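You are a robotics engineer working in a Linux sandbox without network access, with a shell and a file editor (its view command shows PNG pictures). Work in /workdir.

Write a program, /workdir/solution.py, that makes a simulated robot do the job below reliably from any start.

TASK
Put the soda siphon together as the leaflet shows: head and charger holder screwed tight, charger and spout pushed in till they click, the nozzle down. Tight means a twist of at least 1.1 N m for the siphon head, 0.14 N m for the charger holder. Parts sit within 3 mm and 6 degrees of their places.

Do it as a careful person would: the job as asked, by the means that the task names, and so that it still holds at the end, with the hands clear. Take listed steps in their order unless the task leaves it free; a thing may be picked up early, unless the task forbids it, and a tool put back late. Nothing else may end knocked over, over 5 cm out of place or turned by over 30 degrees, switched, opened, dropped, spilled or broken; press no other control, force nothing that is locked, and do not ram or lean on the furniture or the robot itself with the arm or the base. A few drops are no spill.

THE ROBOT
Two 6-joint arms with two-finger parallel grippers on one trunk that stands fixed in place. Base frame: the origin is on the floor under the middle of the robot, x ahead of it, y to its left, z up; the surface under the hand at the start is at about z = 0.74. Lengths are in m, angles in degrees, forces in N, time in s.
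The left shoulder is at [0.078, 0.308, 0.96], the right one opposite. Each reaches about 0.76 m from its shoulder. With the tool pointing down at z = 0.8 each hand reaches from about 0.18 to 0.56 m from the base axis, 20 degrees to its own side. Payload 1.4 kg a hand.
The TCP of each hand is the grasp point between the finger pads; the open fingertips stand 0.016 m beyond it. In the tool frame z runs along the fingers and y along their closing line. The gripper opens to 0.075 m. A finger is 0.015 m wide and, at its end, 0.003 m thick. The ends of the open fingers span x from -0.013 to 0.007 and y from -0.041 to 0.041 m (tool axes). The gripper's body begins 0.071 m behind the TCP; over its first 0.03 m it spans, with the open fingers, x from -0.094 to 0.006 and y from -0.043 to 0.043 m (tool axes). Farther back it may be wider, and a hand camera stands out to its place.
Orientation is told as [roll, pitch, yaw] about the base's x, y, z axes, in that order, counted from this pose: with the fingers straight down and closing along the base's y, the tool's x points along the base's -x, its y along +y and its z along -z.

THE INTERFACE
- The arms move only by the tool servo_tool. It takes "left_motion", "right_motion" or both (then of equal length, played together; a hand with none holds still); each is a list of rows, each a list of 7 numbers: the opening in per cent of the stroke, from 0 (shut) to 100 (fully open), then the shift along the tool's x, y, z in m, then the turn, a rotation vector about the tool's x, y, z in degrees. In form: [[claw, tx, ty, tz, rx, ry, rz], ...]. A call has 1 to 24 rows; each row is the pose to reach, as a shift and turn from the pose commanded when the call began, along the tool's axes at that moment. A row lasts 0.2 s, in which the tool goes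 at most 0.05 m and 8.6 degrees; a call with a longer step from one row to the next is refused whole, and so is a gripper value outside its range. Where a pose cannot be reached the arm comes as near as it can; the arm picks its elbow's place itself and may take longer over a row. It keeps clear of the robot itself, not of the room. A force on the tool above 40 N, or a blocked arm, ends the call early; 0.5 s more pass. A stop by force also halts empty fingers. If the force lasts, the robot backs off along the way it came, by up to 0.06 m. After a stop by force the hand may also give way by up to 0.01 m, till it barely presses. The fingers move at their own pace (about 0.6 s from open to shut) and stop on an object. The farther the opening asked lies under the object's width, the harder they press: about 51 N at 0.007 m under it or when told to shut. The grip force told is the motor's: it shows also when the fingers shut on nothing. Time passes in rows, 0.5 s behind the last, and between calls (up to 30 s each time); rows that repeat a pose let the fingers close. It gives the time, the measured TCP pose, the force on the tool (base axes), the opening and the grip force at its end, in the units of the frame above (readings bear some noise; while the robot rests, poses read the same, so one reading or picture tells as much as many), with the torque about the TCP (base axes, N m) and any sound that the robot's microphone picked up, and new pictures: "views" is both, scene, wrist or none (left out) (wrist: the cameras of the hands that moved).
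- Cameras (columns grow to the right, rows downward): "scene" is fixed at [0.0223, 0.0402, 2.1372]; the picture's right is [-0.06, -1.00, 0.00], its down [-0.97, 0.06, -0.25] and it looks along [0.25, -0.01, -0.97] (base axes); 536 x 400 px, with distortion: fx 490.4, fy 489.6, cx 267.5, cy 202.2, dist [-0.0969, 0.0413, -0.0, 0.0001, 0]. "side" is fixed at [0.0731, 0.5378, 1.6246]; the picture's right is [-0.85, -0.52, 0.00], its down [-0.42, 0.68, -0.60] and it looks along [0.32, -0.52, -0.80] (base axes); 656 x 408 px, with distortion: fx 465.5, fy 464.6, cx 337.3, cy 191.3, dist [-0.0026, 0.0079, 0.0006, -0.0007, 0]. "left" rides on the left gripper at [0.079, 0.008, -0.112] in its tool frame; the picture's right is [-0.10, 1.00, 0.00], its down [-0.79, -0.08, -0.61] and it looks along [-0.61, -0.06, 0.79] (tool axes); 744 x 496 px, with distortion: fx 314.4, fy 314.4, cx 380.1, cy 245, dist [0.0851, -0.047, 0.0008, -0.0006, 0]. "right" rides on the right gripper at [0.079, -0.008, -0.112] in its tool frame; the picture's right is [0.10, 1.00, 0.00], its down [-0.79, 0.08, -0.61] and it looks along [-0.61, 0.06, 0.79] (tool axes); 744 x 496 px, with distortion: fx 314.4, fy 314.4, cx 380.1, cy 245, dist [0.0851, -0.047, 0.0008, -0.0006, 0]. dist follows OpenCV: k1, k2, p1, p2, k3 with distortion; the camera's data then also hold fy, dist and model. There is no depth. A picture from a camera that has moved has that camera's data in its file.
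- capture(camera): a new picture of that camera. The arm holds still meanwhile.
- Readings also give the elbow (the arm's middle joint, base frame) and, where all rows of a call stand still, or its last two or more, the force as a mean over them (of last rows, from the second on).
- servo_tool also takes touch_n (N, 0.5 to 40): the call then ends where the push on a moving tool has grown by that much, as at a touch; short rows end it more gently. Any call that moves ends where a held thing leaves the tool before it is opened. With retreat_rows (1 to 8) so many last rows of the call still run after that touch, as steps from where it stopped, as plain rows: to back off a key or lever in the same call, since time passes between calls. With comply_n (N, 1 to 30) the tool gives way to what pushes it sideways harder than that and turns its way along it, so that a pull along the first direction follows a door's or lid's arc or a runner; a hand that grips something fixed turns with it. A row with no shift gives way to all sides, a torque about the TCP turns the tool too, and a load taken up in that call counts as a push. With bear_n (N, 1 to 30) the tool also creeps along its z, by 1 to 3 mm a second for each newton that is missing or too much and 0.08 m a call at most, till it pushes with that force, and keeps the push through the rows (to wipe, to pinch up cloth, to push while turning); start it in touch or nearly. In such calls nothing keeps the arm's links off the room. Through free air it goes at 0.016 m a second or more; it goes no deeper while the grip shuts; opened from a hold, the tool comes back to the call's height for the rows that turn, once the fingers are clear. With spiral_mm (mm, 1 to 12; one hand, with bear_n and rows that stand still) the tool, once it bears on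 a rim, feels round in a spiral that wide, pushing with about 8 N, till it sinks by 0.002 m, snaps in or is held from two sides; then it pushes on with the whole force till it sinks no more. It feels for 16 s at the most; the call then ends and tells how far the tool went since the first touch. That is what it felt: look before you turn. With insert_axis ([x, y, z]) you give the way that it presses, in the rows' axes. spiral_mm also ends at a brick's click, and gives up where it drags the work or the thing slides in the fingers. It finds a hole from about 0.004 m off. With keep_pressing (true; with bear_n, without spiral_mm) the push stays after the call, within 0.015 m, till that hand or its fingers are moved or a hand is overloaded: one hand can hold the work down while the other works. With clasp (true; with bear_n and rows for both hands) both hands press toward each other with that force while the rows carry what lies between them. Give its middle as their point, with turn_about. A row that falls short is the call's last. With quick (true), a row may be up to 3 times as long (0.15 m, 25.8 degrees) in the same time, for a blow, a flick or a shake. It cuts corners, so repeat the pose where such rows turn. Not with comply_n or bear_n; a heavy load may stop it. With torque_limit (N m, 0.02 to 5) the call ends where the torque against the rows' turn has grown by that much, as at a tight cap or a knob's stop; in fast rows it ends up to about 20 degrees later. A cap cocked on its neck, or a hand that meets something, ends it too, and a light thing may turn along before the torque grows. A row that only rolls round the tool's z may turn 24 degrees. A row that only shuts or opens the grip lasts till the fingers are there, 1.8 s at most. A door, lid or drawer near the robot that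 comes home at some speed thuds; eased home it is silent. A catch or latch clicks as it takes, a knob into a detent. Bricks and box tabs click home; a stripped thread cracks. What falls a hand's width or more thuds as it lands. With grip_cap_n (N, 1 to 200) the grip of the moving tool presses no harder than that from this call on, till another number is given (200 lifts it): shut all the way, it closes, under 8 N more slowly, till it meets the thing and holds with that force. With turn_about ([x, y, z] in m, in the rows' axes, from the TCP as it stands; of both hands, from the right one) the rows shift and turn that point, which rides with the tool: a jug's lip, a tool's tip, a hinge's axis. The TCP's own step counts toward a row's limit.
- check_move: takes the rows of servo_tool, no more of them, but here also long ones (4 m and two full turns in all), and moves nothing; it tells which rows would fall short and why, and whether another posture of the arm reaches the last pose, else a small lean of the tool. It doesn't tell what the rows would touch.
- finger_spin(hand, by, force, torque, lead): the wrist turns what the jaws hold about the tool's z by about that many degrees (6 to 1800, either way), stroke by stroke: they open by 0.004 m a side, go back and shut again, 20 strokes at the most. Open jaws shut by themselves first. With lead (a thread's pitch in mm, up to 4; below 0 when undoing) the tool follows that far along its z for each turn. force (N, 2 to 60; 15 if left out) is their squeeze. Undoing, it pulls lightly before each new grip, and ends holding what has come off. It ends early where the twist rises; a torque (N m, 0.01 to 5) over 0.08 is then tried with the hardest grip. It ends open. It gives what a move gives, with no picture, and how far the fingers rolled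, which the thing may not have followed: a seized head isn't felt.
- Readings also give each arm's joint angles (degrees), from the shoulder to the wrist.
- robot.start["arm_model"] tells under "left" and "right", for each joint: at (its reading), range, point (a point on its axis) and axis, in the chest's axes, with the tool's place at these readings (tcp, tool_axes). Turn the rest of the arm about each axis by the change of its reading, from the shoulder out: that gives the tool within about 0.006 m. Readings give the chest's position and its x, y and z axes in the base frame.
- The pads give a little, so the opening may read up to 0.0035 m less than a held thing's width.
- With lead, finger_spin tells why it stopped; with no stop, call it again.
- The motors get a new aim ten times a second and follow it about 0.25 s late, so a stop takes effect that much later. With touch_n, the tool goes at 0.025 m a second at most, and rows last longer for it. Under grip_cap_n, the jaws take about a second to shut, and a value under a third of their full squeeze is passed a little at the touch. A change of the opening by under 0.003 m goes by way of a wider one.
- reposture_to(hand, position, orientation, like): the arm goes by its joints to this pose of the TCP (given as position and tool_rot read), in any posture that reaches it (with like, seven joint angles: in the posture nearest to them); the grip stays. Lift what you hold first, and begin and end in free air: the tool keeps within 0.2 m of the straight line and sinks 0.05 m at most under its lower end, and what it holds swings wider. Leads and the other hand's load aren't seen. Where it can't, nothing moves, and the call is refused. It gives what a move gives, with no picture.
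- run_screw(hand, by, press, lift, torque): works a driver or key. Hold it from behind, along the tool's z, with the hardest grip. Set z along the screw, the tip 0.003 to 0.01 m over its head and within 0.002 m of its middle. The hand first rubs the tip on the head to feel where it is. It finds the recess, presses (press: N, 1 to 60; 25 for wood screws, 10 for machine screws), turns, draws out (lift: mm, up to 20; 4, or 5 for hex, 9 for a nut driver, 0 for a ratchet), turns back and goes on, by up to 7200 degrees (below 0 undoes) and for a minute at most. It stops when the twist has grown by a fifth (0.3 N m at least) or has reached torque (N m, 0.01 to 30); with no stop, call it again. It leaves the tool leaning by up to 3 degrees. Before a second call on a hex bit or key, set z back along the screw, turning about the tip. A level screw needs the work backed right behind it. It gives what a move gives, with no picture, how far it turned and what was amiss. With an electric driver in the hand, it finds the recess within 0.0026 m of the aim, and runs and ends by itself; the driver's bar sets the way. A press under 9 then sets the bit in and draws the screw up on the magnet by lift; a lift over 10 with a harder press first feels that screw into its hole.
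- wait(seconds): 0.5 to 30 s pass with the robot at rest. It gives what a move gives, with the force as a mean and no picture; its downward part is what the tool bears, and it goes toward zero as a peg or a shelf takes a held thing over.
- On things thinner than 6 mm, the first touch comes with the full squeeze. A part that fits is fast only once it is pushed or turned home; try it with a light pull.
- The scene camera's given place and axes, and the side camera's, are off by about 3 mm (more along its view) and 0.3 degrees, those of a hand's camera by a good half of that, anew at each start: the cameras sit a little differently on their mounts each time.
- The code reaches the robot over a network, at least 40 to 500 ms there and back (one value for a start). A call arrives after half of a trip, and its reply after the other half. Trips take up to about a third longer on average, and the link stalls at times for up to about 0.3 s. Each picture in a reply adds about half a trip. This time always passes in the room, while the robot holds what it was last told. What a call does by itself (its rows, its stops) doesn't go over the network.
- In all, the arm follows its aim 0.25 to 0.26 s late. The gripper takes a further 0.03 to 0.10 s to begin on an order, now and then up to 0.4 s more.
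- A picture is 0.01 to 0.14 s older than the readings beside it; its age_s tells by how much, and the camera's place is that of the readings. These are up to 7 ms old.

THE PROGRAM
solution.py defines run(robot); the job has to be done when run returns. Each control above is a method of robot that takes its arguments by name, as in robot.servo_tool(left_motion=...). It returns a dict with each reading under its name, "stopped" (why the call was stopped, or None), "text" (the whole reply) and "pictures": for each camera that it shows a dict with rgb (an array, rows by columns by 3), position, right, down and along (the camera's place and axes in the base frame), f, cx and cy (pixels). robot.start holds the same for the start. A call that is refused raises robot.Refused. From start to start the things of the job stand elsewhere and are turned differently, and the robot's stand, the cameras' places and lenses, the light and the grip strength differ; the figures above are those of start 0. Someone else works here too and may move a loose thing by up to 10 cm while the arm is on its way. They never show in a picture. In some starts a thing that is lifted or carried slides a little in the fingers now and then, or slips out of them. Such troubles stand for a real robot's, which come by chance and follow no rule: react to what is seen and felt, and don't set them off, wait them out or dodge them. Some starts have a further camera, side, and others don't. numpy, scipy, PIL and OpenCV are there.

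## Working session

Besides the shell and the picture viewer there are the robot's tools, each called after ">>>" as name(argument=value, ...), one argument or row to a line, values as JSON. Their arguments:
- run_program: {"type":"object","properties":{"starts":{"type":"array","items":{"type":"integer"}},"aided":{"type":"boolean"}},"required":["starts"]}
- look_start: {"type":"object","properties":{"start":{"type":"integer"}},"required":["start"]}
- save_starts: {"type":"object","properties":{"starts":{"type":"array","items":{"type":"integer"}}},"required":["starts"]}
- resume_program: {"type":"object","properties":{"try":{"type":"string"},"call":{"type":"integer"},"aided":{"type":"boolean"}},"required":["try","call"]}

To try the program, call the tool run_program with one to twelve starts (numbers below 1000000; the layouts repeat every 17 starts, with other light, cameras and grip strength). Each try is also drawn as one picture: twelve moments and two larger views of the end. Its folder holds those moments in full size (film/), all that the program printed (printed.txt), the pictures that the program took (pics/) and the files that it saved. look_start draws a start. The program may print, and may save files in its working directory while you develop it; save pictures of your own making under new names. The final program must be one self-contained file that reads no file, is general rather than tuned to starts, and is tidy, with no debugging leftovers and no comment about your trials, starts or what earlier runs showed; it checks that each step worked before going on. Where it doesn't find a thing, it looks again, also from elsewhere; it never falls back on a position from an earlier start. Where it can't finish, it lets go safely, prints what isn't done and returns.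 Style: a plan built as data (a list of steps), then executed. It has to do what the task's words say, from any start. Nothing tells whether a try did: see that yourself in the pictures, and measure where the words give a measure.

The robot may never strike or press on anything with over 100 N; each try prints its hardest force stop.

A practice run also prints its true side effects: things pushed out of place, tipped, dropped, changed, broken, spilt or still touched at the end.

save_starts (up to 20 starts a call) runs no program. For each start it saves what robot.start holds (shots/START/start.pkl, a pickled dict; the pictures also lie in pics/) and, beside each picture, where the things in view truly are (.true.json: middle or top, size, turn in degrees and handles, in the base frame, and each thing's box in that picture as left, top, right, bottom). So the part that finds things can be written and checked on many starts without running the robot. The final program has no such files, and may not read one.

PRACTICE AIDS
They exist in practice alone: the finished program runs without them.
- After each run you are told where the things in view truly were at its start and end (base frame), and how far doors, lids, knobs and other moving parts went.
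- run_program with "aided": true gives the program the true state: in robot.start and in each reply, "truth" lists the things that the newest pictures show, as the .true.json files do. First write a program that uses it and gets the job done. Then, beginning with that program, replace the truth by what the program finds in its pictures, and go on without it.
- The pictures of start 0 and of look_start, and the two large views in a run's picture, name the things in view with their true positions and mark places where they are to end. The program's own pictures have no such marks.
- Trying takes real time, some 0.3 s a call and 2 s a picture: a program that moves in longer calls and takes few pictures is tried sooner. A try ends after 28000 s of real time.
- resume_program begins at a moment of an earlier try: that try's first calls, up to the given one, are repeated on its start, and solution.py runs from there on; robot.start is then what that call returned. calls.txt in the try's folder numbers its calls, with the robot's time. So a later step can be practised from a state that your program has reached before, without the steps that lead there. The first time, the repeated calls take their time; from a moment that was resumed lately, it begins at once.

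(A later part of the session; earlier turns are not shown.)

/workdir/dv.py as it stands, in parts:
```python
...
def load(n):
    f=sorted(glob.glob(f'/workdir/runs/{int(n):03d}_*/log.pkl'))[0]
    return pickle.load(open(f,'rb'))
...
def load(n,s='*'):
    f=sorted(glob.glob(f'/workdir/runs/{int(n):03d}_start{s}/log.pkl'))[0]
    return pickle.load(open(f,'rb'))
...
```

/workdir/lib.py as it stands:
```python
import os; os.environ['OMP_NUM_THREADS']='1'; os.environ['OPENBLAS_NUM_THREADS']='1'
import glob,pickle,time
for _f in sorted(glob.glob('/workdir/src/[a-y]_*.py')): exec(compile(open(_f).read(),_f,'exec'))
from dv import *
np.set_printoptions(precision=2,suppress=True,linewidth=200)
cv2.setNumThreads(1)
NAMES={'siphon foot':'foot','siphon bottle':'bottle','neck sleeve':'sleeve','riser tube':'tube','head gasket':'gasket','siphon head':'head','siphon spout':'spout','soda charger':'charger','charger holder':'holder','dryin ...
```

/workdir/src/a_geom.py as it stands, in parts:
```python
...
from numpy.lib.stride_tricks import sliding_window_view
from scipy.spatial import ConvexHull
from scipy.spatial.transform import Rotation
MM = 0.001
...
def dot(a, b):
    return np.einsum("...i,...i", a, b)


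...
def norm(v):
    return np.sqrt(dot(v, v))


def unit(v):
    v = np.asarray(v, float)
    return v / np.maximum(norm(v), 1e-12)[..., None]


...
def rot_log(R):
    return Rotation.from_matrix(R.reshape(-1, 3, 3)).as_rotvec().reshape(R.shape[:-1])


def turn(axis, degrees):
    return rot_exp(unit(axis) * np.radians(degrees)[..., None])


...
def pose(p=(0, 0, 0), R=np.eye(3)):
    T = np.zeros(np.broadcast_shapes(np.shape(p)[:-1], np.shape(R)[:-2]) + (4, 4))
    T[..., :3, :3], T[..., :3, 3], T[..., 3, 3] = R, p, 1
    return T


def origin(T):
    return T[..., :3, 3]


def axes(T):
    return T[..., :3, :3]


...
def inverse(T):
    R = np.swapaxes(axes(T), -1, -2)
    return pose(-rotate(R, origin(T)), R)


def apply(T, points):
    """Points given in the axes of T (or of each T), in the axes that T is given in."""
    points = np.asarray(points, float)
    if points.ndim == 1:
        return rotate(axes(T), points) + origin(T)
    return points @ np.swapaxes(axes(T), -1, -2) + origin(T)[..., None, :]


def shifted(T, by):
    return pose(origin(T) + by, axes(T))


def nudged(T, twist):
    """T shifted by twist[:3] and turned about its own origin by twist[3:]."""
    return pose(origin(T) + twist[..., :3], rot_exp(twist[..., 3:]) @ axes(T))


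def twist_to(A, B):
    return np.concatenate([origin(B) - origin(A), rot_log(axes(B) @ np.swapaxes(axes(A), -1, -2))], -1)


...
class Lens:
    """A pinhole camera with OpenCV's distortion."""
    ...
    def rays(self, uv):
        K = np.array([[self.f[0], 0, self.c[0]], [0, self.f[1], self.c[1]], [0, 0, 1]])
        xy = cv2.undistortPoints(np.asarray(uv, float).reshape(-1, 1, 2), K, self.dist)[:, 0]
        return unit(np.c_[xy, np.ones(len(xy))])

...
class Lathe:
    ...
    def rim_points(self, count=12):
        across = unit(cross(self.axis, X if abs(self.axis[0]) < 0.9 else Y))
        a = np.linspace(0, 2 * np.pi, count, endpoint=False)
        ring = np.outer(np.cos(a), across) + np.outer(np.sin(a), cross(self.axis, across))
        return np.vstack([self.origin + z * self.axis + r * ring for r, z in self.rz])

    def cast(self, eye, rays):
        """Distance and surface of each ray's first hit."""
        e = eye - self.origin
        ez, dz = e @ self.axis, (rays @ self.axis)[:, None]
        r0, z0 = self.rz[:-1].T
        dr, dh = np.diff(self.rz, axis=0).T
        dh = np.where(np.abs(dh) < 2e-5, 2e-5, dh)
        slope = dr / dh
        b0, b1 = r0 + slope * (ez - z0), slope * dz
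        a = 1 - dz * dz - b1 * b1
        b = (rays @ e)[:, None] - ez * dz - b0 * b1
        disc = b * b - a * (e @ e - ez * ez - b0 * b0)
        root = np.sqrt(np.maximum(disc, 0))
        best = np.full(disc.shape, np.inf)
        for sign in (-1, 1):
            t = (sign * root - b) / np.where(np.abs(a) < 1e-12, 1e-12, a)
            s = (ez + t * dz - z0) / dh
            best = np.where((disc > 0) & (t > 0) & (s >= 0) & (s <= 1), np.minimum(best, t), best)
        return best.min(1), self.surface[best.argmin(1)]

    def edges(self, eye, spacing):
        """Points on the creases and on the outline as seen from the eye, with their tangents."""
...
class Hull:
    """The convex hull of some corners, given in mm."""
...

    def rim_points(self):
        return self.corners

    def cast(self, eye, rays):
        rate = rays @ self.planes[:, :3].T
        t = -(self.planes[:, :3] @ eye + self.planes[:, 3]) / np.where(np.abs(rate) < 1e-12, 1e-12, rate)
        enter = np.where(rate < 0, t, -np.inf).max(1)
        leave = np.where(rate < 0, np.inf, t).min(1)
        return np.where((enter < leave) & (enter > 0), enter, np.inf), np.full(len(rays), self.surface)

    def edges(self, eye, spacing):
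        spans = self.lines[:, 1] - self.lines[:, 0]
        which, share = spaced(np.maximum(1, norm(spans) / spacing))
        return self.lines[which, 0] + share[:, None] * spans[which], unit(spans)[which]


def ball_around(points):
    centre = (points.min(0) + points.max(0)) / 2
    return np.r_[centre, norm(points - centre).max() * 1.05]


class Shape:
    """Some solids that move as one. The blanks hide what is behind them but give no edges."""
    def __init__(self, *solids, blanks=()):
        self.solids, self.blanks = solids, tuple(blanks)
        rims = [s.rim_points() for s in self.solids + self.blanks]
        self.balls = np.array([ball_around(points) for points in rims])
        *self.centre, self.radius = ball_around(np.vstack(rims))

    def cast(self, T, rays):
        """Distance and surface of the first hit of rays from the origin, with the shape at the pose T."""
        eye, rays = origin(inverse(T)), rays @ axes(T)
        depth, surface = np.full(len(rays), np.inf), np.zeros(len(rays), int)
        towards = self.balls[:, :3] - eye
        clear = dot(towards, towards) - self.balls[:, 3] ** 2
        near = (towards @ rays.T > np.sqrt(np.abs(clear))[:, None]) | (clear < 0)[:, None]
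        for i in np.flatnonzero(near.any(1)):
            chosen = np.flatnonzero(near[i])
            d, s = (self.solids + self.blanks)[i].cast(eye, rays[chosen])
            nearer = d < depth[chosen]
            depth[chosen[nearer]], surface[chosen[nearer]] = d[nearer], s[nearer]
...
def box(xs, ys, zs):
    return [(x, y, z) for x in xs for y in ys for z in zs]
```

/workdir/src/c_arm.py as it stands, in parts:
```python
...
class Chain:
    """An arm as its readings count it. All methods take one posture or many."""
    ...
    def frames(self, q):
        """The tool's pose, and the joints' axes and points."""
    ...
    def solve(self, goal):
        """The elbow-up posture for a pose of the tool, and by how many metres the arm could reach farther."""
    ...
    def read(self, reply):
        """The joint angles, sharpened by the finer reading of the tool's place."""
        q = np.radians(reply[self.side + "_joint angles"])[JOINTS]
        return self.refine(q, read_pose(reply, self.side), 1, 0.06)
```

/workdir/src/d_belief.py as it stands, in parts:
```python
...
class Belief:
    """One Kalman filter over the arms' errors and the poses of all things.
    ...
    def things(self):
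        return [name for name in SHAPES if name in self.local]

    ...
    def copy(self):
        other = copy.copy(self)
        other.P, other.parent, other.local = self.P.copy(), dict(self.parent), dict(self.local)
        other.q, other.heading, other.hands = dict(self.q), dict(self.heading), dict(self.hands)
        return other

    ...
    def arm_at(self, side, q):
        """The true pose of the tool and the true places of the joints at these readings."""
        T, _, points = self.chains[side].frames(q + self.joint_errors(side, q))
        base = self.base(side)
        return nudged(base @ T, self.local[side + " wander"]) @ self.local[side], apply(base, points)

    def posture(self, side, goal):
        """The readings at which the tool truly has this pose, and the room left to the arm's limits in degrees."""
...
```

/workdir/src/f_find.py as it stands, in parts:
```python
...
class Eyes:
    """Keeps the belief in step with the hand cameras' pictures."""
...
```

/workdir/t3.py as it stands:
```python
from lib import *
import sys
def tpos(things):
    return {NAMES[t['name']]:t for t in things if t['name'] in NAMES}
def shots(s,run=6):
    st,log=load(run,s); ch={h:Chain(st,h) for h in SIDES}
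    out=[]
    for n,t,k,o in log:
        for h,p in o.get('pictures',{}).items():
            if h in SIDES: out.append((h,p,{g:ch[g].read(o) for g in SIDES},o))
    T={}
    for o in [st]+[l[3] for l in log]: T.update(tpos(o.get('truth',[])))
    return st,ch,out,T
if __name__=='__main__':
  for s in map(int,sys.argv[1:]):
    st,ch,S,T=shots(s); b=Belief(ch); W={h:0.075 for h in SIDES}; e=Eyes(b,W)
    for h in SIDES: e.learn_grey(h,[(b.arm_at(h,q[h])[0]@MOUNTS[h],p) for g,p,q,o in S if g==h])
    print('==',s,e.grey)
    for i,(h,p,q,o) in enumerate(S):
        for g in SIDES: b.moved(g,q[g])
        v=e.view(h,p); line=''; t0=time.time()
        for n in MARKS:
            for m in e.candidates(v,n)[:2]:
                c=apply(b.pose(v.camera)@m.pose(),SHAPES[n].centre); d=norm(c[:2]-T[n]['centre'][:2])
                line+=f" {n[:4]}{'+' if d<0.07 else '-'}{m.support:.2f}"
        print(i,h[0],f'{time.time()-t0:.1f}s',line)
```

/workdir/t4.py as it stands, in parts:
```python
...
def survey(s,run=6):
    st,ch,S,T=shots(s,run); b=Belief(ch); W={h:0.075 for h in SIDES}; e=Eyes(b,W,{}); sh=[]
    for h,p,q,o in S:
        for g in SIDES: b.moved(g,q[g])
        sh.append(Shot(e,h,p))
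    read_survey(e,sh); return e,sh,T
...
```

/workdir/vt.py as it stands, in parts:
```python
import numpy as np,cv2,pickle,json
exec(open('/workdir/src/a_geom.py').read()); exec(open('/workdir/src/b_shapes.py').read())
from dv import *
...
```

View /workdir/v/a.png

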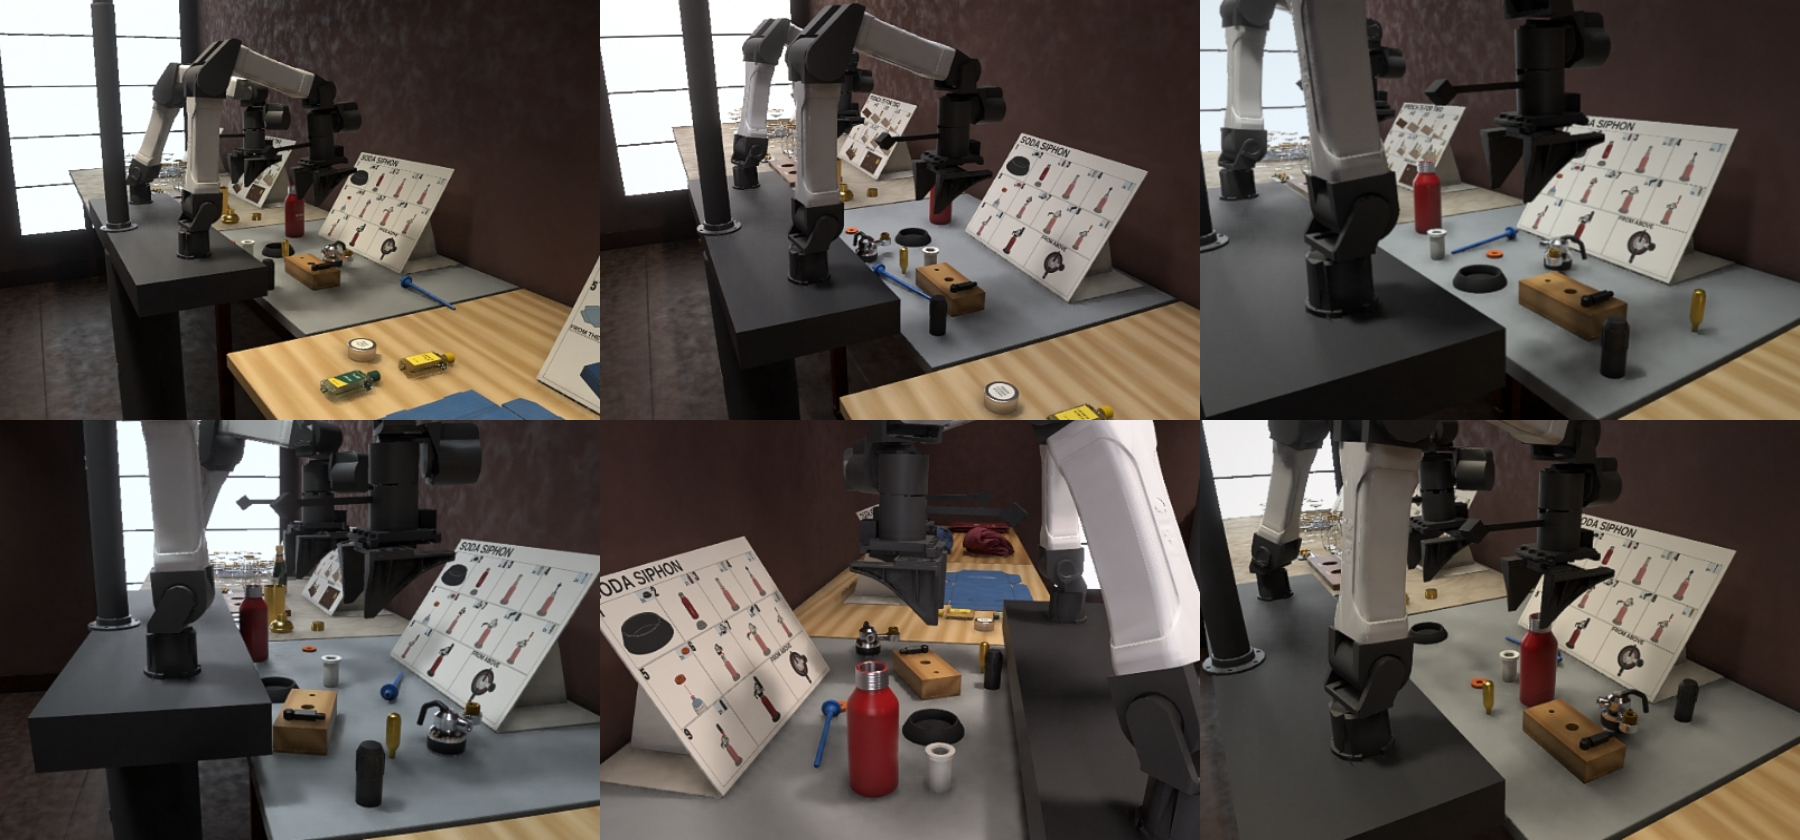

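```bash
cd /workdir; cat > t5.py <<'E'
from lib import *
def tri(obs):
    A=np.zeros((3,3));b=np.zeros(3);L=[]
    for s,u,v in obs:
        p=pickle.load(open(f'shots/{s}/start.pkl','rb'))['pictures']['scene']; l=Lens(p); r=l.rays([[u/600*l.size[0],v/420*l.size[1]]])[0]@np.array([p['right'],p['down'],p['along']]); M=np.eye(3)-np.outer(r,r); A+=M; b+=M@p['position']; L.append((M,p['position']))
    x=np.linalg.solve(A,b); print(x*1000,[round(norm(M@(x-e))*1000) for M,e in L])
tri([(4,266,268),(5,300,307),(9,305,330),(11,268,289),(16,304,362)])
tri([(4,266,290),(5,300,340),(9,305,385),(11,271,338)])
E
python3 t5.py
cat > src/g_space.py <<'E'


# ---------------------------------------------------------------- keeping clear

# Balls (x, y, z, radius) in mm that fill a finger, with y counted from its inner face, and the rest of the hand.
FINGER_BALLS = np.array([
    (-4, 1.3, 14.5, 1.6), (4, 1.3, 14.5, 1.6), (-8.5, 2, 8, 2.2), (3, 2.4, 8, 2.5), (-13.5, 2.5, 0, 2.7), (-5, 3, 0, 3),
    (2, 3.3, 0, 3.3), (-19, 3, -9, 3.2), (-9, 3.8, -9, 4), (1, 4.4, -9, 4.5), (-26, 4, -20, 4.5), (-13, 5, -20, 5.3),
    (-1, 6.5, -20, 6.5), (-36, 5, -33, 5.3), (-20, 7, -33, 7.2), (-3, 9, -33, 9), (-55, 7, -51, 7.5), (-38, 8, -48, 8.5),
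    (-22, 10, -48, 10), (-5, 13, -48, 12), (-84, 13, -65, 10), (-62, 13, -63, 11), (-36, 13, -61, 12), (-6, 14, -61, 12)])
BODY_BALLS = np.array([(x, y, -67, 8) for x in (-6, -30) for y in (-24, -8, 8, 24)]
                      + [(x, y, -89, 20) for x in (-16, -44, -74) for y in (-25, 0, 25)]
                      + [(-44, 0, -118, 33), (-44, 0, -150, 35), (15, 0, -125, 13), (48, 0, -125, 13)])
HAND_BALLS = 2 * len(FINGER_BALLS) + len(BODY_BALLS) + 1
PLATE = Shape(Hull(box((-150, 150), (-430, 430), (845, 895)), "hand"))
SURROUNDINGS = Shape(*(Hull(box((-500, 300), (side * near, side * 1200), (-100, top)), "none")
                       for side in (-1, 1) for near, top in ((465, 60), (550, 130))),
                     *(Hull(box((-20, 300), (side * 480, side * 1200), (0, 270)), "none") for side in (-1, 1)),
                     Hull(box((190, 400), (-1200, 1200), (-100, 1000)), "none"))


def hand_balls(side, width):
    finger = FINGER_BALLS + [0, width / 2 / MM, 0, 0]
    return np.vstack([finger, finger * [1, -1, 1, 1], BODY_BALLS, (87, 8 * OUTWARD[side], -122, 23)]) * MM


def robot_balls(belief, side, q, width, load=None):
    """Centres and radii of balls that fill an arm in these postures: the hand, its load, then the links."""
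    T, joints = belief.arm_at(side, q)
    balls = hand_balls(side, width)
    if load is not None:
        shape, local = load
        balls = np.vstack([balls, np.c_[apply(local, shape.filling[:, :3]), shape.filling[:, 3]]])
    wrist = apply(T, WRIST)
    motor = wrist + unit(joints[..., 4, :] - wrist) * 50 * MM
    line = lambda a, b, n: [joints[..., a, :] + s * (joints[..., b, :] - joints[..., a, :]) for s in np.arange(n) / n]
    links = np.stack([wrist, motor, (motor + joints[..., 3, :]) / 2] + line(3, 2, 6) + line(2, 1, 5), -2)
    radii = np.r_[balls[:, 3], np.array([36, 38, 38, 42] + [36] * 5 + [50] + [40] * 4) * MM]
    return np.concatenate([apply(T, balls[:, :3]), links], -2), radii


class Room:
    """The clearances of one arm, with a given opening and load, from everything else."""
    FAR = 0.05

    def __init__(self, belief, widths, side, width=None, load=None, without=()):
        self.belief, self.side, self.width = belief, side, widths[side] if width is None else width
        carried = {s: next((n for n in belief.things() if belief.parent[n] == s), None) for s in SIDES}
        loads = {s: (SHAPES[n], belief.local[n]) if n and n not in without else None for s, n in carried.items()}
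        self.load = load or loads[side]
        self.shapes = {n: (SHAPES[n], belief.pose(n)) for n in belief.things()
                       if n not in without and n not in carried.values()}
        self.shapes["plate"] = PLATE, np.eye(4)
        if "leaflet" in belief.local:
            self.shapes["surroundings"] = SURROUNDINGS, pose(origin(belief.pose("leaflet")))
        other = OTHER[side]
        self.other = robot_balls(belief, other, belief.q[other], widths[other], loads[other])
        self.names = list(self.shapes) + ["table", "arm"]

    def gaps(self, q, loaded=True):
        """For each posture, the gap to each of self.names; at most FAR."""
        centres, radii = robot_balls(self.belief, self.side, np.atleast_2d(q), self.width, self.load if loaded else None)
        gaps = [shape.gap(T, centres, radii, self.FAR).min(1) for shape, T in self.shapes.values()]
        gaps.append((centres[..., 2] - radii).min(1) - TABLE)
        theirs, sizes = self.other
        square = dot(centres, centres)[..., None] + dot(theirs, theirs) - 2 * centres @ theirs.T
        gaps.append((np.sqrt(np.maximum(square, 0)) - sizes - radii[:, None]).min((1, 2)))
        return np.minimum(np.transpose(gaps), self.FAR)

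    def needs(self, usual, **special):
        """Gaps to keep, in mm: the usual one, or a special one from things named."""
        return np.array([special.get(name, usual + 8 * (name in ("arm", "plate"))) for name in self.names]) * MM

    def spare(self, q, needs, loaded=True):
        return (self.gaps(q, loaded) - needs).min(1)


def joint_line(a, b, degrees=2.0):
    count = int(np.degrees(norm((b - a) * [1, 1, 1, 0.6, 0.6, 0.4])) / degrees) + 1
    return a + np.arange(1, count + 1)[:, None] / count * (b - a)


def effort(a, b):
    return np.degrees(norm((b - a) * [1, 1, 1, 0.6, 0.6, 0.4]))


def tool_turns(tilts, azimuths, rolls=(0,)):
    """Turns of the tool: leaning from straight down toward an azimuth, then rolled about the fingers."""
    tilt, azimuth, roll = (a.ravel() for a in np.meshgrid(tilts, azimuths, rolls, indexing="ij"))
    return turn(Z, azimuth) @ turn(Y, -tilt) @ DOWN @ turn(Z, roll)


def route(room, start, goal):
    """Postures that lead clear from one posture to another, or None."""
    belief, side = room.belief, room.side
    ends = belief.arm_at(side, np.array([start, goal]))[0]

    def stations(q, T):
        shifts = [Z * up for up in (0.04, 0.08, 0.13, 0.19)] + [-T[:3, 2] * back + Z * up for back in (0.05, 0.1)
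                                                                for up in (0, 0.06)]
        postures, room_left = belief.posture(side, shifted(T, np.array(shifts)))
        raised = q + np.radians([(0, -12, 0, 0, 0, 0), (0, 0, -18, 0, 0, 0), (0, -20, -10, 10, 0, 0)])
        return [q, *postures[room_left > 1], *np.clip(raised, *(belief.chains[side].limits + [0.03, -0.03]).T)]

    places = np.array([(x, y * OUTWARD[side], z) for x in (0.26, 0.38) for y in (0.12, 0.25, 0.38) for z in (1.0, 1.1)])
    hubs, room_left = belief.posture(side, pose(places[:, None], tool_turns([10, 40], [0])).reshape(-1, 4, 4))
    nodes = np.array([start, goal, *stations(start, ends[0])[1:], *stations(goal, ends[1])[1:], *hubs[room_left > 1]])
    at_ends = room.gaps(np.array([start, goal]))
    for margin in (22, 12, 5):
        full = room.needs(margin)
        needs = lambda q: np.minimum(full, np.min(at_ends[:, None] - 1.5 * MM + 0.3 * MM * np.array(
            [effort(q, start), effort(q, goal)])[..., None], 0))
        usable = (room.gaps(nodes) >= needs(nodes)).all(1)
        cost = np.where(usable & usable[:, None], effort(nodes, nodes[:, None]) + 6, 0)
        cleared = set()
        for _ in range(120):
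            before = dijkstra(cost, indices=0, return_predecessors=True)[1]
            if before[1] < 0:
                break
            chain = [1]
            while chain[0]:
                chain.insert(0, before[chain[0]])
            for a, b in set(zip(chain, chain[1:])) - cleared:
                line = joint_line(nodes[a], nodes[b])
                if (room.gaps(line) < needs(line)).any():
                    cost[a, b] = cost[b, a] = 0
                    break
                cleared.add((a, b))
            else:
                return nodes[chain[1:]]
    return None
E
python3 - <<'E'
s=open('src/a_geom.py').read()
s=s.replace('from scipy.spatial import ConvexHull','from scipy.sparse.csgraph import dijkstra\nfrom scipy.spatial import ConvexHull')
s=s.replace('''    def cast(self, eye, rays):
        """Distance and surface of each ray's first hit."""''','''    def filling(self):
        """Balls that fill the solid, or rim it where it is flat."""
        low, high = self.rz[:, 1].min(), self.rz[:, 1].max()
        radius = np.median(self.rz[self.rz[:, 0] > 0, 0])
        rims = self.rim_points(8) if radius < 0.02 else self.rim_points(12)
        core = [(*(self.origin + z * self.axis), -self.distance(self.origin + z * self.axis[None])[0])
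                for z in np.arange(low, high, 0.012)]
        return np.vstack([np.c_[np.unique(rims.round(5), axis=0), np.zeros(len(np.unique(rims.round(5), axis=0)))], core])

    def distance(self, points):
        """Signed distance from the surface."""
        height = (points - self.origin) @ self.axis
        rho = norm(points - self.origin - height[:, None] * self.axis)
        starts, spans = self.rz[:-1], np.diff(self.rz, axis=0)
        offset = np.c_[rho, height][:, None] - starts
        gap = norm(offset - np.clip(dot(offset, spans) / dot(spans, spans), 0, 1)[..., None] * spans).min(1)
        share = offset[..., 1] / np.where(spans[:, 1] == 0, 1e-12, spans[:, 1])
        crossings = ((share >= 0) & (share < 1) & (share * spans[:, 0] > offset[..., 0])).sum(1)
        return np.where(crossings % 2, -gap, gap)

    def cast(self, eye, rays):
        """Distance and surface of each ray's first hit."""''')
a=s.index('    def filling(self):'); b=s.index('    def distance(self, points):')
s=s[:a]+'''    def filling(self):
        """Balls along the axis, each as wide as the solid is there, and points round its widest rim."""
        rings = self.rz[np.argsort(self.rz[:, 1], kind="stable")]
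        low, high = rings[[0, -1], 1]
        heights = np.linspace(low, high, int((high - low) / 0.011) + 2)
        inner = np.minimum(heights - low, high - heights)
        outer = [self.rz[np.argmin(np.abs(self.rz[:, 1] - z) - self.rz[:, 0]), 0] for z in heights]
        balls = np.c_[self.origin + heights[:, None] * self.axis, np.minimum(inner, outer)]
        rims = self.rim_points(10).reshape(-1, 10, 3)[[1, self.rz[:, 0].argmax()]].reshape(-1, 3)
        return np.vstack([balls, np.c_[rims, np.zeros(len(rims))]])

'''+s[b:]
s=s.replace('''        rings = self.rz[np.argsort(self.rz[:, 1], kind="stable")]
        low, high = rings[[0, -1], 1]
''','''        low, high = self.rz[:, 1].min(), self.rz[:, 1].max()
''')
s=s.replace('''    def rim_points(self):
        return self.corners
''','''    def rim_points(self):
        return self.corners

    def filling(self):
        return np.c_[self.corners, np.zeros(len(self.corners))]

    def distance(self, points):
        """Signed distance from the surface; a little short of it off the edges."""
        return (points @ self.planes[:, :3].T + self.planes[:, 3]).max(1)
''')
s=s.replace('''        *self.centre, self.radius = ball_around(np.vstack(rims))
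''','''        *self.centre, self.radius = ball_around(np.vstack(rims))
        self.filling = np.vstack([s.filling() for s in self.solids + self.blanks])

    def gap(self, T, centres, radii, far):
        """How far some balls are from the shape at the pose T, up to far."""
        gap = np.full(centres.shape[:-1], far)
        radii = np.broadcast_to(radii, gap.shape)
        chosen = np.nonzero(norm(centres - apply(T, self.centre)) < self.radius + far + radii)
        if len(chosen[0]):
            points = apply(inverse(T), centres[chosen])
            gap[chosen] = np.min([s.distance(points) for s in self.solids + self.blanks], 0) - radii[chosen]
        return gap
''')
open('src/a_geom.py','w').write(s)
E
cat > src/h_motion.py <<'E'


# ---------------------------------------------------------------- moving

STROKE = 0.075
# The joints stick: each trails its command by about this much in the direction that it last moved.
DEAD_BAND = np.radians([0.18, 0.85, 0.7, 0.65, 0.55, 0.6])


class Trouble(Exception):
    """A step did not go as planned."""


class Rig:
    """The robot with what is known of it, and its moves in true poses."""

    def __init__(self, robot):
        self.robot = robot
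        self.chains = {side: Chain(robot.start, side) for side in SIDES}
        self.belief, self.widths = Belief(self.chains), {}
        self.eyes = Eyes(self.belief, self.widths, {})
        self.claw = {side: 100.0 for side in SIDES}
        self.band = {side: DEAD_BAND.copy() for side in SIDES}
        self.slack = {side: np.zeros(6) for side in SIDES}
        self.take(robot.start)

    def take(self, reply):
        self.reply = reply
        for side in SIDES:
            self.belief.moved(side, self.chains[side].read(reply))
            self.widths[side] = reply[side + "_width"]

    def call(self, name, **arguments):
        reply = getattr(self.robot, name)(**arguments)
        if "clock" in reply:
            self.take(reply)
        return reply

    def picture(self, side):
        return self.call("capture", camera=side)["pictures"][side]

    def room(self, side, **options):
        return Room(self.belief, self.widths, side, **options)

    def force(self, side):
        return np.array(self.reply[side + "_force"], float)

    def commands(self, side, path, pace):
        """Joint commands, one to a row, that take the arm along a path of postures in spite of its sticking."""
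        chain, band = self.chains[side], self.band[side]
        last, slack, rows = self.belief.q[side], self.slack[side], []
        for corner in path:
            change = corner - last
            wanted = np.where(np.abs(change) > np.radians(0.03), np.sign(change) * band, slack)
            count = 1
            while True:
                share = np.arange(1, count + 1)[:, None] / count
                part = last + share * change + wanted
                poses = chain.frames(np.vstack([last + slack, part]))[0]
                step = twist_to(poses[:-1], poses[1:])
                hard = max(norm(step[:, :3]).max() / 0.047, np.degrees(norm(step[:, 3:]).max()) / 8.1)
                fast = effort(last, corner) / count / 9
                if hard <= 1 and max(fast, hard if count > 1 else 0) <= pace + 0.25 * (count > 1) and fast <= pace:
                    break
                count += 1
            rows += list(part)
            last, slack = corner, wanted
        return np.array(rows)

    def rows(self, side, commands, claw):
        now, *poses = self.chains[side].frames(np.vstack([self.belief.q[side] + self.slack[side], commands]))[0]
        steps = inverse(now) @ np.array(poses)
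        return np.c_[np.full(len(steps), claw), origin(steps), np.degrees(rot_log(axes(steps)))].tolist()

    def follow(self, side, path, pace=0.8, free=True, rest=1, **options):
        """Runs along a path of postures. In free air the joints' lag is learnt anew from the readings."""
        path = np.atleast_2d(path)
        before, slack, band = self.belief.q[side], self.slack[side], self.band[side]
        commands = self.commands(side, path, pace)
        commands = np.vstack([commands] + [commands[-1]] * rest)
        for i in range(0, len(commands), 24):
            reply = self.call("servo_tool", **{side + "_motion": self.rows(side, commands[i:i + 24], self.claw[side])},
                              **options)
            self.slack[side] = commands[i:i + 24][-1] - self.belief.q[side]
            if reply["stopped"] or "out of reach" in reply["text"]:
                self.slack[side] = np.sign(self.slack[side]) * band
                return reply
        if free:
            lag, aim = self.slack[side], np.sign(commands[-1] - path[-1])
            went = self.belief.q[side] - (path[-2] if len(path) > 1 else before)
            moved = went * aim > np.radians(0.1)
            if len(path) == 1:
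                turned = moved & (slack * aim < -0.9 * band)
                trust = 0.5 / (1 + effort(before, path[-1]) / 5)
                band += turned * trust * np.clip((lag - slack) * aim / 2 - band, -0.01, 0.01)
                np.clip(band, 0.3 * DEAD_BAND, 1.8 * DEAD_BAND, out=band)
            self.slack[side] = np.where(moved, aim * band, np.clip(lag, -1.6 * band, 1.6 * band))
        return reply

    def miss(self, side, goal, point=(0, 0, 0)):
        """How far a point of the tool is from where it would be at the goal, and the tool's turn, in mm and degrees."""
        now = self.belief.pose(side)
        return norm(apply(goal, point) - apply(now, point)) / MM, np.degrees(norm(twist_to(now, goal)[3:]))

    def line(self, side, goal, step=0.03):
        """Postures on the straight way of the tool to a pose."""
        now = self.belief.pose(side)
        twist = twist_to(now, goal)
        count = int(max(norm(twist[:3]) / step, np.degrees(norm(twist[3:])) / 15)) + 1
        path, room = self.belief.posture(side, nudged(now, twist * np.arange(1, count + 1)[:, None] / count))
        if room.min() < -1.5:
            raise Trouble(f"the {side} hand cannot reach its goal")
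        return path

    def go(self, side, goal, mm=None, pace=0.5, point=(0, 0, 0), **options):
        """Straight to a pose; with mm, until the tool is that near."""
        reply = self.follow(side, self.line(side, goal), pace, **options)
        for _ in range(4 if mm else 0):
            distance, angle = self.miss(side, goal, point)
            if reply["stopped"] or distance > 20 or (distance < mm and angle < max(0.6, mm * 0.7)):
                break
            reply = self.follow(side, self.line(side, goal), pace, **options)
        return reply

    def travel(self, side, goal, pace=0.8):
        """Through free air to a posture."""
        for _ in range(3):
            path = route(self.room(side), self.belief.q[side], goal)
            if path is None:
                break
            for corner in path:
                reply = self.follow(side, corner, pace, rest=int(corner is path[-1]))
                if reply["stopped"] or effort(self.belief.q[side], corner) > 4:
                    break
            else:
                return
        raise Trouble(f"the {side} arm finds no free way")

    def grip(self, side, width, **options):
        """Sets the opening; 0 shuts the fingers on what is between them."""
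        self.claw[side] = float(np.clip(width / STROKE * 100, 0, 100))
        return self.call("servo_tool", **{side + "_motion": [[self.claw[side], 0, 0, 0, 0, 0, 0]] * 2}, **options)
E
python3 - <<'E'
s=open('/workdir/src/h_motion.py').read()
a=s.index('            count = 1\n'); b=s.index('            rows += list(part)')
s=s[:a]+'''            dense = chain.frames(last + np.linspace(0, 1, 9)[:, None] * change)[0]
            steps = twist_to(dense[:-1], dense[1:])
            size = 8 * max(norm(steps[:, :3]).max() / 0.04, np.degrees(norm(steps[:, 3:]).max()) / 7)
            count = int(max(size, effort(last, corner) / 8) / pace) + 1
            part = last + np.arange(1, count + 1)[:, None] / count * change + wanted
            first = twist_to(*chain.frames(np.array([last + slack, part[0]]))[0])
            if norm(first[:3]) > 0.047 or np.degrees(norm(first[3:])) > 8.1:
                rows.append((last + slack + part[0]) / 2)
'''+s[b:]
s=s.replace('''            for corner in path:
                reply = self.follow(side, corner, pace, rest=int(corner is path[-1]))
''','''            for i, corner in enumerate(path, 1):
                reply = self.follow(side, corner, pace, rest=int(i == len(path)))
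''')
open('/workdir/src/h_motion.py','w').write(s)
E
cat > t5.py <<'E'
from t4 import *
e,sh,T=survey(3); b=e.belief
print({n:len(s.filling) for n,s in SHAPES.items()})
for side in SIDES:
  r=Room(b,e.widths,side); t=time.time(); print(dict(zip(r.names,(r.gaps(b.q[side])[0]*1000).round().tolist())))
  for n in ('gasket','holder','sleeve'):
    q,room=b.posture(side,pose(origin(b.pose(n))+Z*0.09,tool_turns([0,20],range(0,360,15)))); t=time.time(); sp=r.spare(q,r.needs(10)); sp[room<3]=-1; t1=time.time()
    if sp.max()>0: p=route(r,b.q[side],q[sp.argmax()]); print(n,(sp>0).sum(),t1-t,time.time()-t1,None if p is None else np.degrees(p))
E
python3 t5.py
```

```text
[ 161.27 -432.62  852.48] [0, 5, 4, 4, 4]
[ 156.34 -447.48  803.47] [8, 6, 4, 6]
{'foot': 23, 'bottle': 37, 'sleeve': 27, 'tube': 37, 'gasket': 22, 'head': 154, 'spout': 50, 'charger': 27, 'holder': 28, 'block': 8, 'leaflet': 6}
{'foot': 50.0, 'bottle': 50.0, 'sleeve': 50.0, 'tube': 50.0, 'gasket': 50.0, 'head': 50.0, 'spout': 50.0, 'charger': 50.0, 'holder': 50.0, 'block': 50.0, 'leaflet': 50.0, 'plate': 50.0, 'surroundings': 50.0, 'table': 50.0, 'arm': 50.0}
gasket 31 0.010386228561401367 0.02244424819946289 [[ 17.56  24.35 110.97  45.11  89.68  16.21]]
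sleeve 27 0.017498254776000977 0.03023815155029297 [[28.63 36.32 91.56 52.35 89.48 27.28]]
{'foot': 50.0, 'bottle': 50.0, 'sleeve': 50.0, 'tube': 50.0, 'gasket': 50.0, 'head': 50.0, 'spout': 50.0, 'charger': 50.0, 'holder': 50.0, 'block': 50.0, 'leaflet': 50.0, 'plate': 50.0, 'surroundings': 50.0, 'table': 50.0, 'arm': 50.0}
holder 31 0.015663623809814453 0.04455208778381348 [[ 8.52 11.41 86.42 70.01 90.55  7.49]
 [19.01 43.33 79.01 55.4  88.85 33.08]]
```

```bash
cd /workdir && ls -la . src runs | head -100 && wc -l src/*.py
```

```text
.:
total 616476
drwxr-xr-x  8 agent agent      4096 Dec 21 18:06 .
drwxr-xr-x 22 root  root       4096 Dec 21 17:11 ..
-rw-r--r--  1 agent agent      1344 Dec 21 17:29 an1.py
-rw-r--r--  1 agent agent      2441 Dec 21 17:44 an10.py
-rw-r--r--  1 agent agent      1633 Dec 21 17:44 an11.py
-rw-r--r--  1 agent agent      1555 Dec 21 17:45 an12.py
-rw-r--r--  1 agent agent       716 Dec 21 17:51 an13.py
-rw-r--r--  1 agent agent       862 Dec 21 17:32 an2.py
-rw-r--r--  1 agent agent      1781 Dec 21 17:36 an3.py
-rw-r--r--  1 agent agent      1064 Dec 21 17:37 an4.py
-rw-r--r--  1 agent agent      1255 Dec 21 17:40 an5.py
-rw-r--r--  1 agent agent       816 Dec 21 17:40 an6.py
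-rw-r--r--  1 agent agent       397 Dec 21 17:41 an7.py
-rw-r--r--  1 agent agent       627 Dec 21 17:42 an8.py
-rw-r--r--  1 agent agent       994 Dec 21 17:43 an9.py
-rw-r--r--  1 agent agent      5978 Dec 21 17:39 ba.py
-rw-r--r--  1 agent agent      2695 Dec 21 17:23 boxfit.py
-rw-r--r--  1 agent agent 197586501 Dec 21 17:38 db.pkl
-rw-r--r--  1 agent agent 118773965 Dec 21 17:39 db2.pkl
-rw-r--r--  1 agent agent 121035659 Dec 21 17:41 db3.pkl
-rw-r--r--  1 agent agent 193213967 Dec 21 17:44 db4.pkl
-rw-r--r--  1 agent agent      1653 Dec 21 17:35 dv.py
-rw-r--r--  1 agent agent      1847 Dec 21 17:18 explib.py
-rw-r--r--  1 agent agent      1375 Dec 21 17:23 kin.py
-rw-r--r--  1 agent agent       563 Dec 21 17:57 lib.py
-rw-r--r--  1 agent agent      2199 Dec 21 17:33 main_a.py
-rw-r--r--  1 agent agent       414 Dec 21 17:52 main_b.py
-rw-r--r--  1 agent agent       782 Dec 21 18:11 o1.txt
drwxr-xr-x  2 agent agent      4096 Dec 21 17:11 pics
-rw-r--r--  1 agent agent    482204 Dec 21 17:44 poses.pkl
drwxr-xr-x 19 agent agent      4096 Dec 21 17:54 runs
drwxr-xr-x 19 agent agent      4096 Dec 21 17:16 shots
-rw-r--r--  1 agent agent      2261 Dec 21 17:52 solution.py
drwxr-xr-x  2 agent agent      4096 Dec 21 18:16 src
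drwxr-xr-x  3 agent agent      4096 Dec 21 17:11 start0
-rw-r--r--  1 agent agent      1022 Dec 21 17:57 t1.py
-rw-r--r--  1 agent agent      1346 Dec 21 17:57 t2.py
-rw-r--r--  1 agent agent      1142 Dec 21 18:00 t3.py
-rw-r--r--  1 agent agent      1291 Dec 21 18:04 t4.py
-rw-r--r--  1 agent agent       572 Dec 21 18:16 t5.py
-rw-r--r--  1 agent agent       878 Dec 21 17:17 truth.py
drwxr-xr-x  2 agent agent      4096 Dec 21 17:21 v
-rw-r--r--  1 agent agent      6165 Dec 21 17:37 vt.py

runs:
total 76
drwxr-xr-x 19 agent agent 4096 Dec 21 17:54 .
drwxr-xr-x  8 agent agent 4096 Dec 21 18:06 ..
drwxr-xr-x  4 agent agent 4096 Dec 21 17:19 002_start0
drwxr-xr-x  4 agent agent 4096 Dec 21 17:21 003_start0
drwxr-xr-x  4 agent agent 4096 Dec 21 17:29 004_start0
drwxr-xr-x  4 agent agent 4096 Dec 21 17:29 004_start15
drwxr-xr-x  4 agent agent 4096 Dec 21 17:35 005_start0
drwxr-xr-x  4 agent agent 4096 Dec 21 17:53 006_start1
drwxr-xr-x  4 agent agent 4096 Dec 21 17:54 006_start10
drwxr-xr-x  4 agent agent 4096 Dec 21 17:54 006_start11
drwxr-xr-x  4 agent agent 4096 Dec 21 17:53 006_start12
drwxr-xr-x  4 agent agent 4096 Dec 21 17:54 006_start2
drwxr-xr-x  4 agent agent 4096 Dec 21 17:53 006_start3
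drwxr-xr-x  4 agent agent 4096 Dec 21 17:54 006_start4
drwxr-xr-x  4 agent agent 4096 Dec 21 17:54 006_start5
drwxr-xr-x  4 agent agent 4096 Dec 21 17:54 006_start6
drwxr-xr-x  4 agent agent 4096 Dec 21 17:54 006_start7
drwxr-xr-x  4 agent agent 4096 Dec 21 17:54 006_start8
drwxr-xr-x  4 agent agent 4096 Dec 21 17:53 006_start9

src:
total 96
drwxr-xr-x 2 agent agent  4096 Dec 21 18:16 .
drwxr-xr-x 8 agent agent  4096 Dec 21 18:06 ..
-rw-r--r-- 1 agent agent 12951 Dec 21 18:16 a_geom.py
-rw-r--r-- 1 agent agent  4517 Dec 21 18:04 b_shapes.py
-rw-r--r-- 1 agent agent  4197 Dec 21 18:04 c_arm.py
-rw-r--r-- 1 agent agent  8637 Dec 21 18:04 d_belief.py
-rw-r--r-- 1 agent agent 14097 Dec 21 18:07 e_vision.py
-rw-r--r-- 1 agent agent 10952 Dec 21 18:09 f_find.py
-rw-r--r-- 1 agent agent  7367 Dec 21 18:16 g_space.py
-rw-r--r-- 1 agent agent  6757 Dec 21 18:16 h_motion.py
  326 src/a_geom.py
   64 src/b_shapes.py
   84 src/c_arm.py
  177 src/d_belief.py
  258 src/e_vision.py
  233 src/f_find.py
  131 src/g_space.py
  139 src/h_motion.py
 1412 total
```

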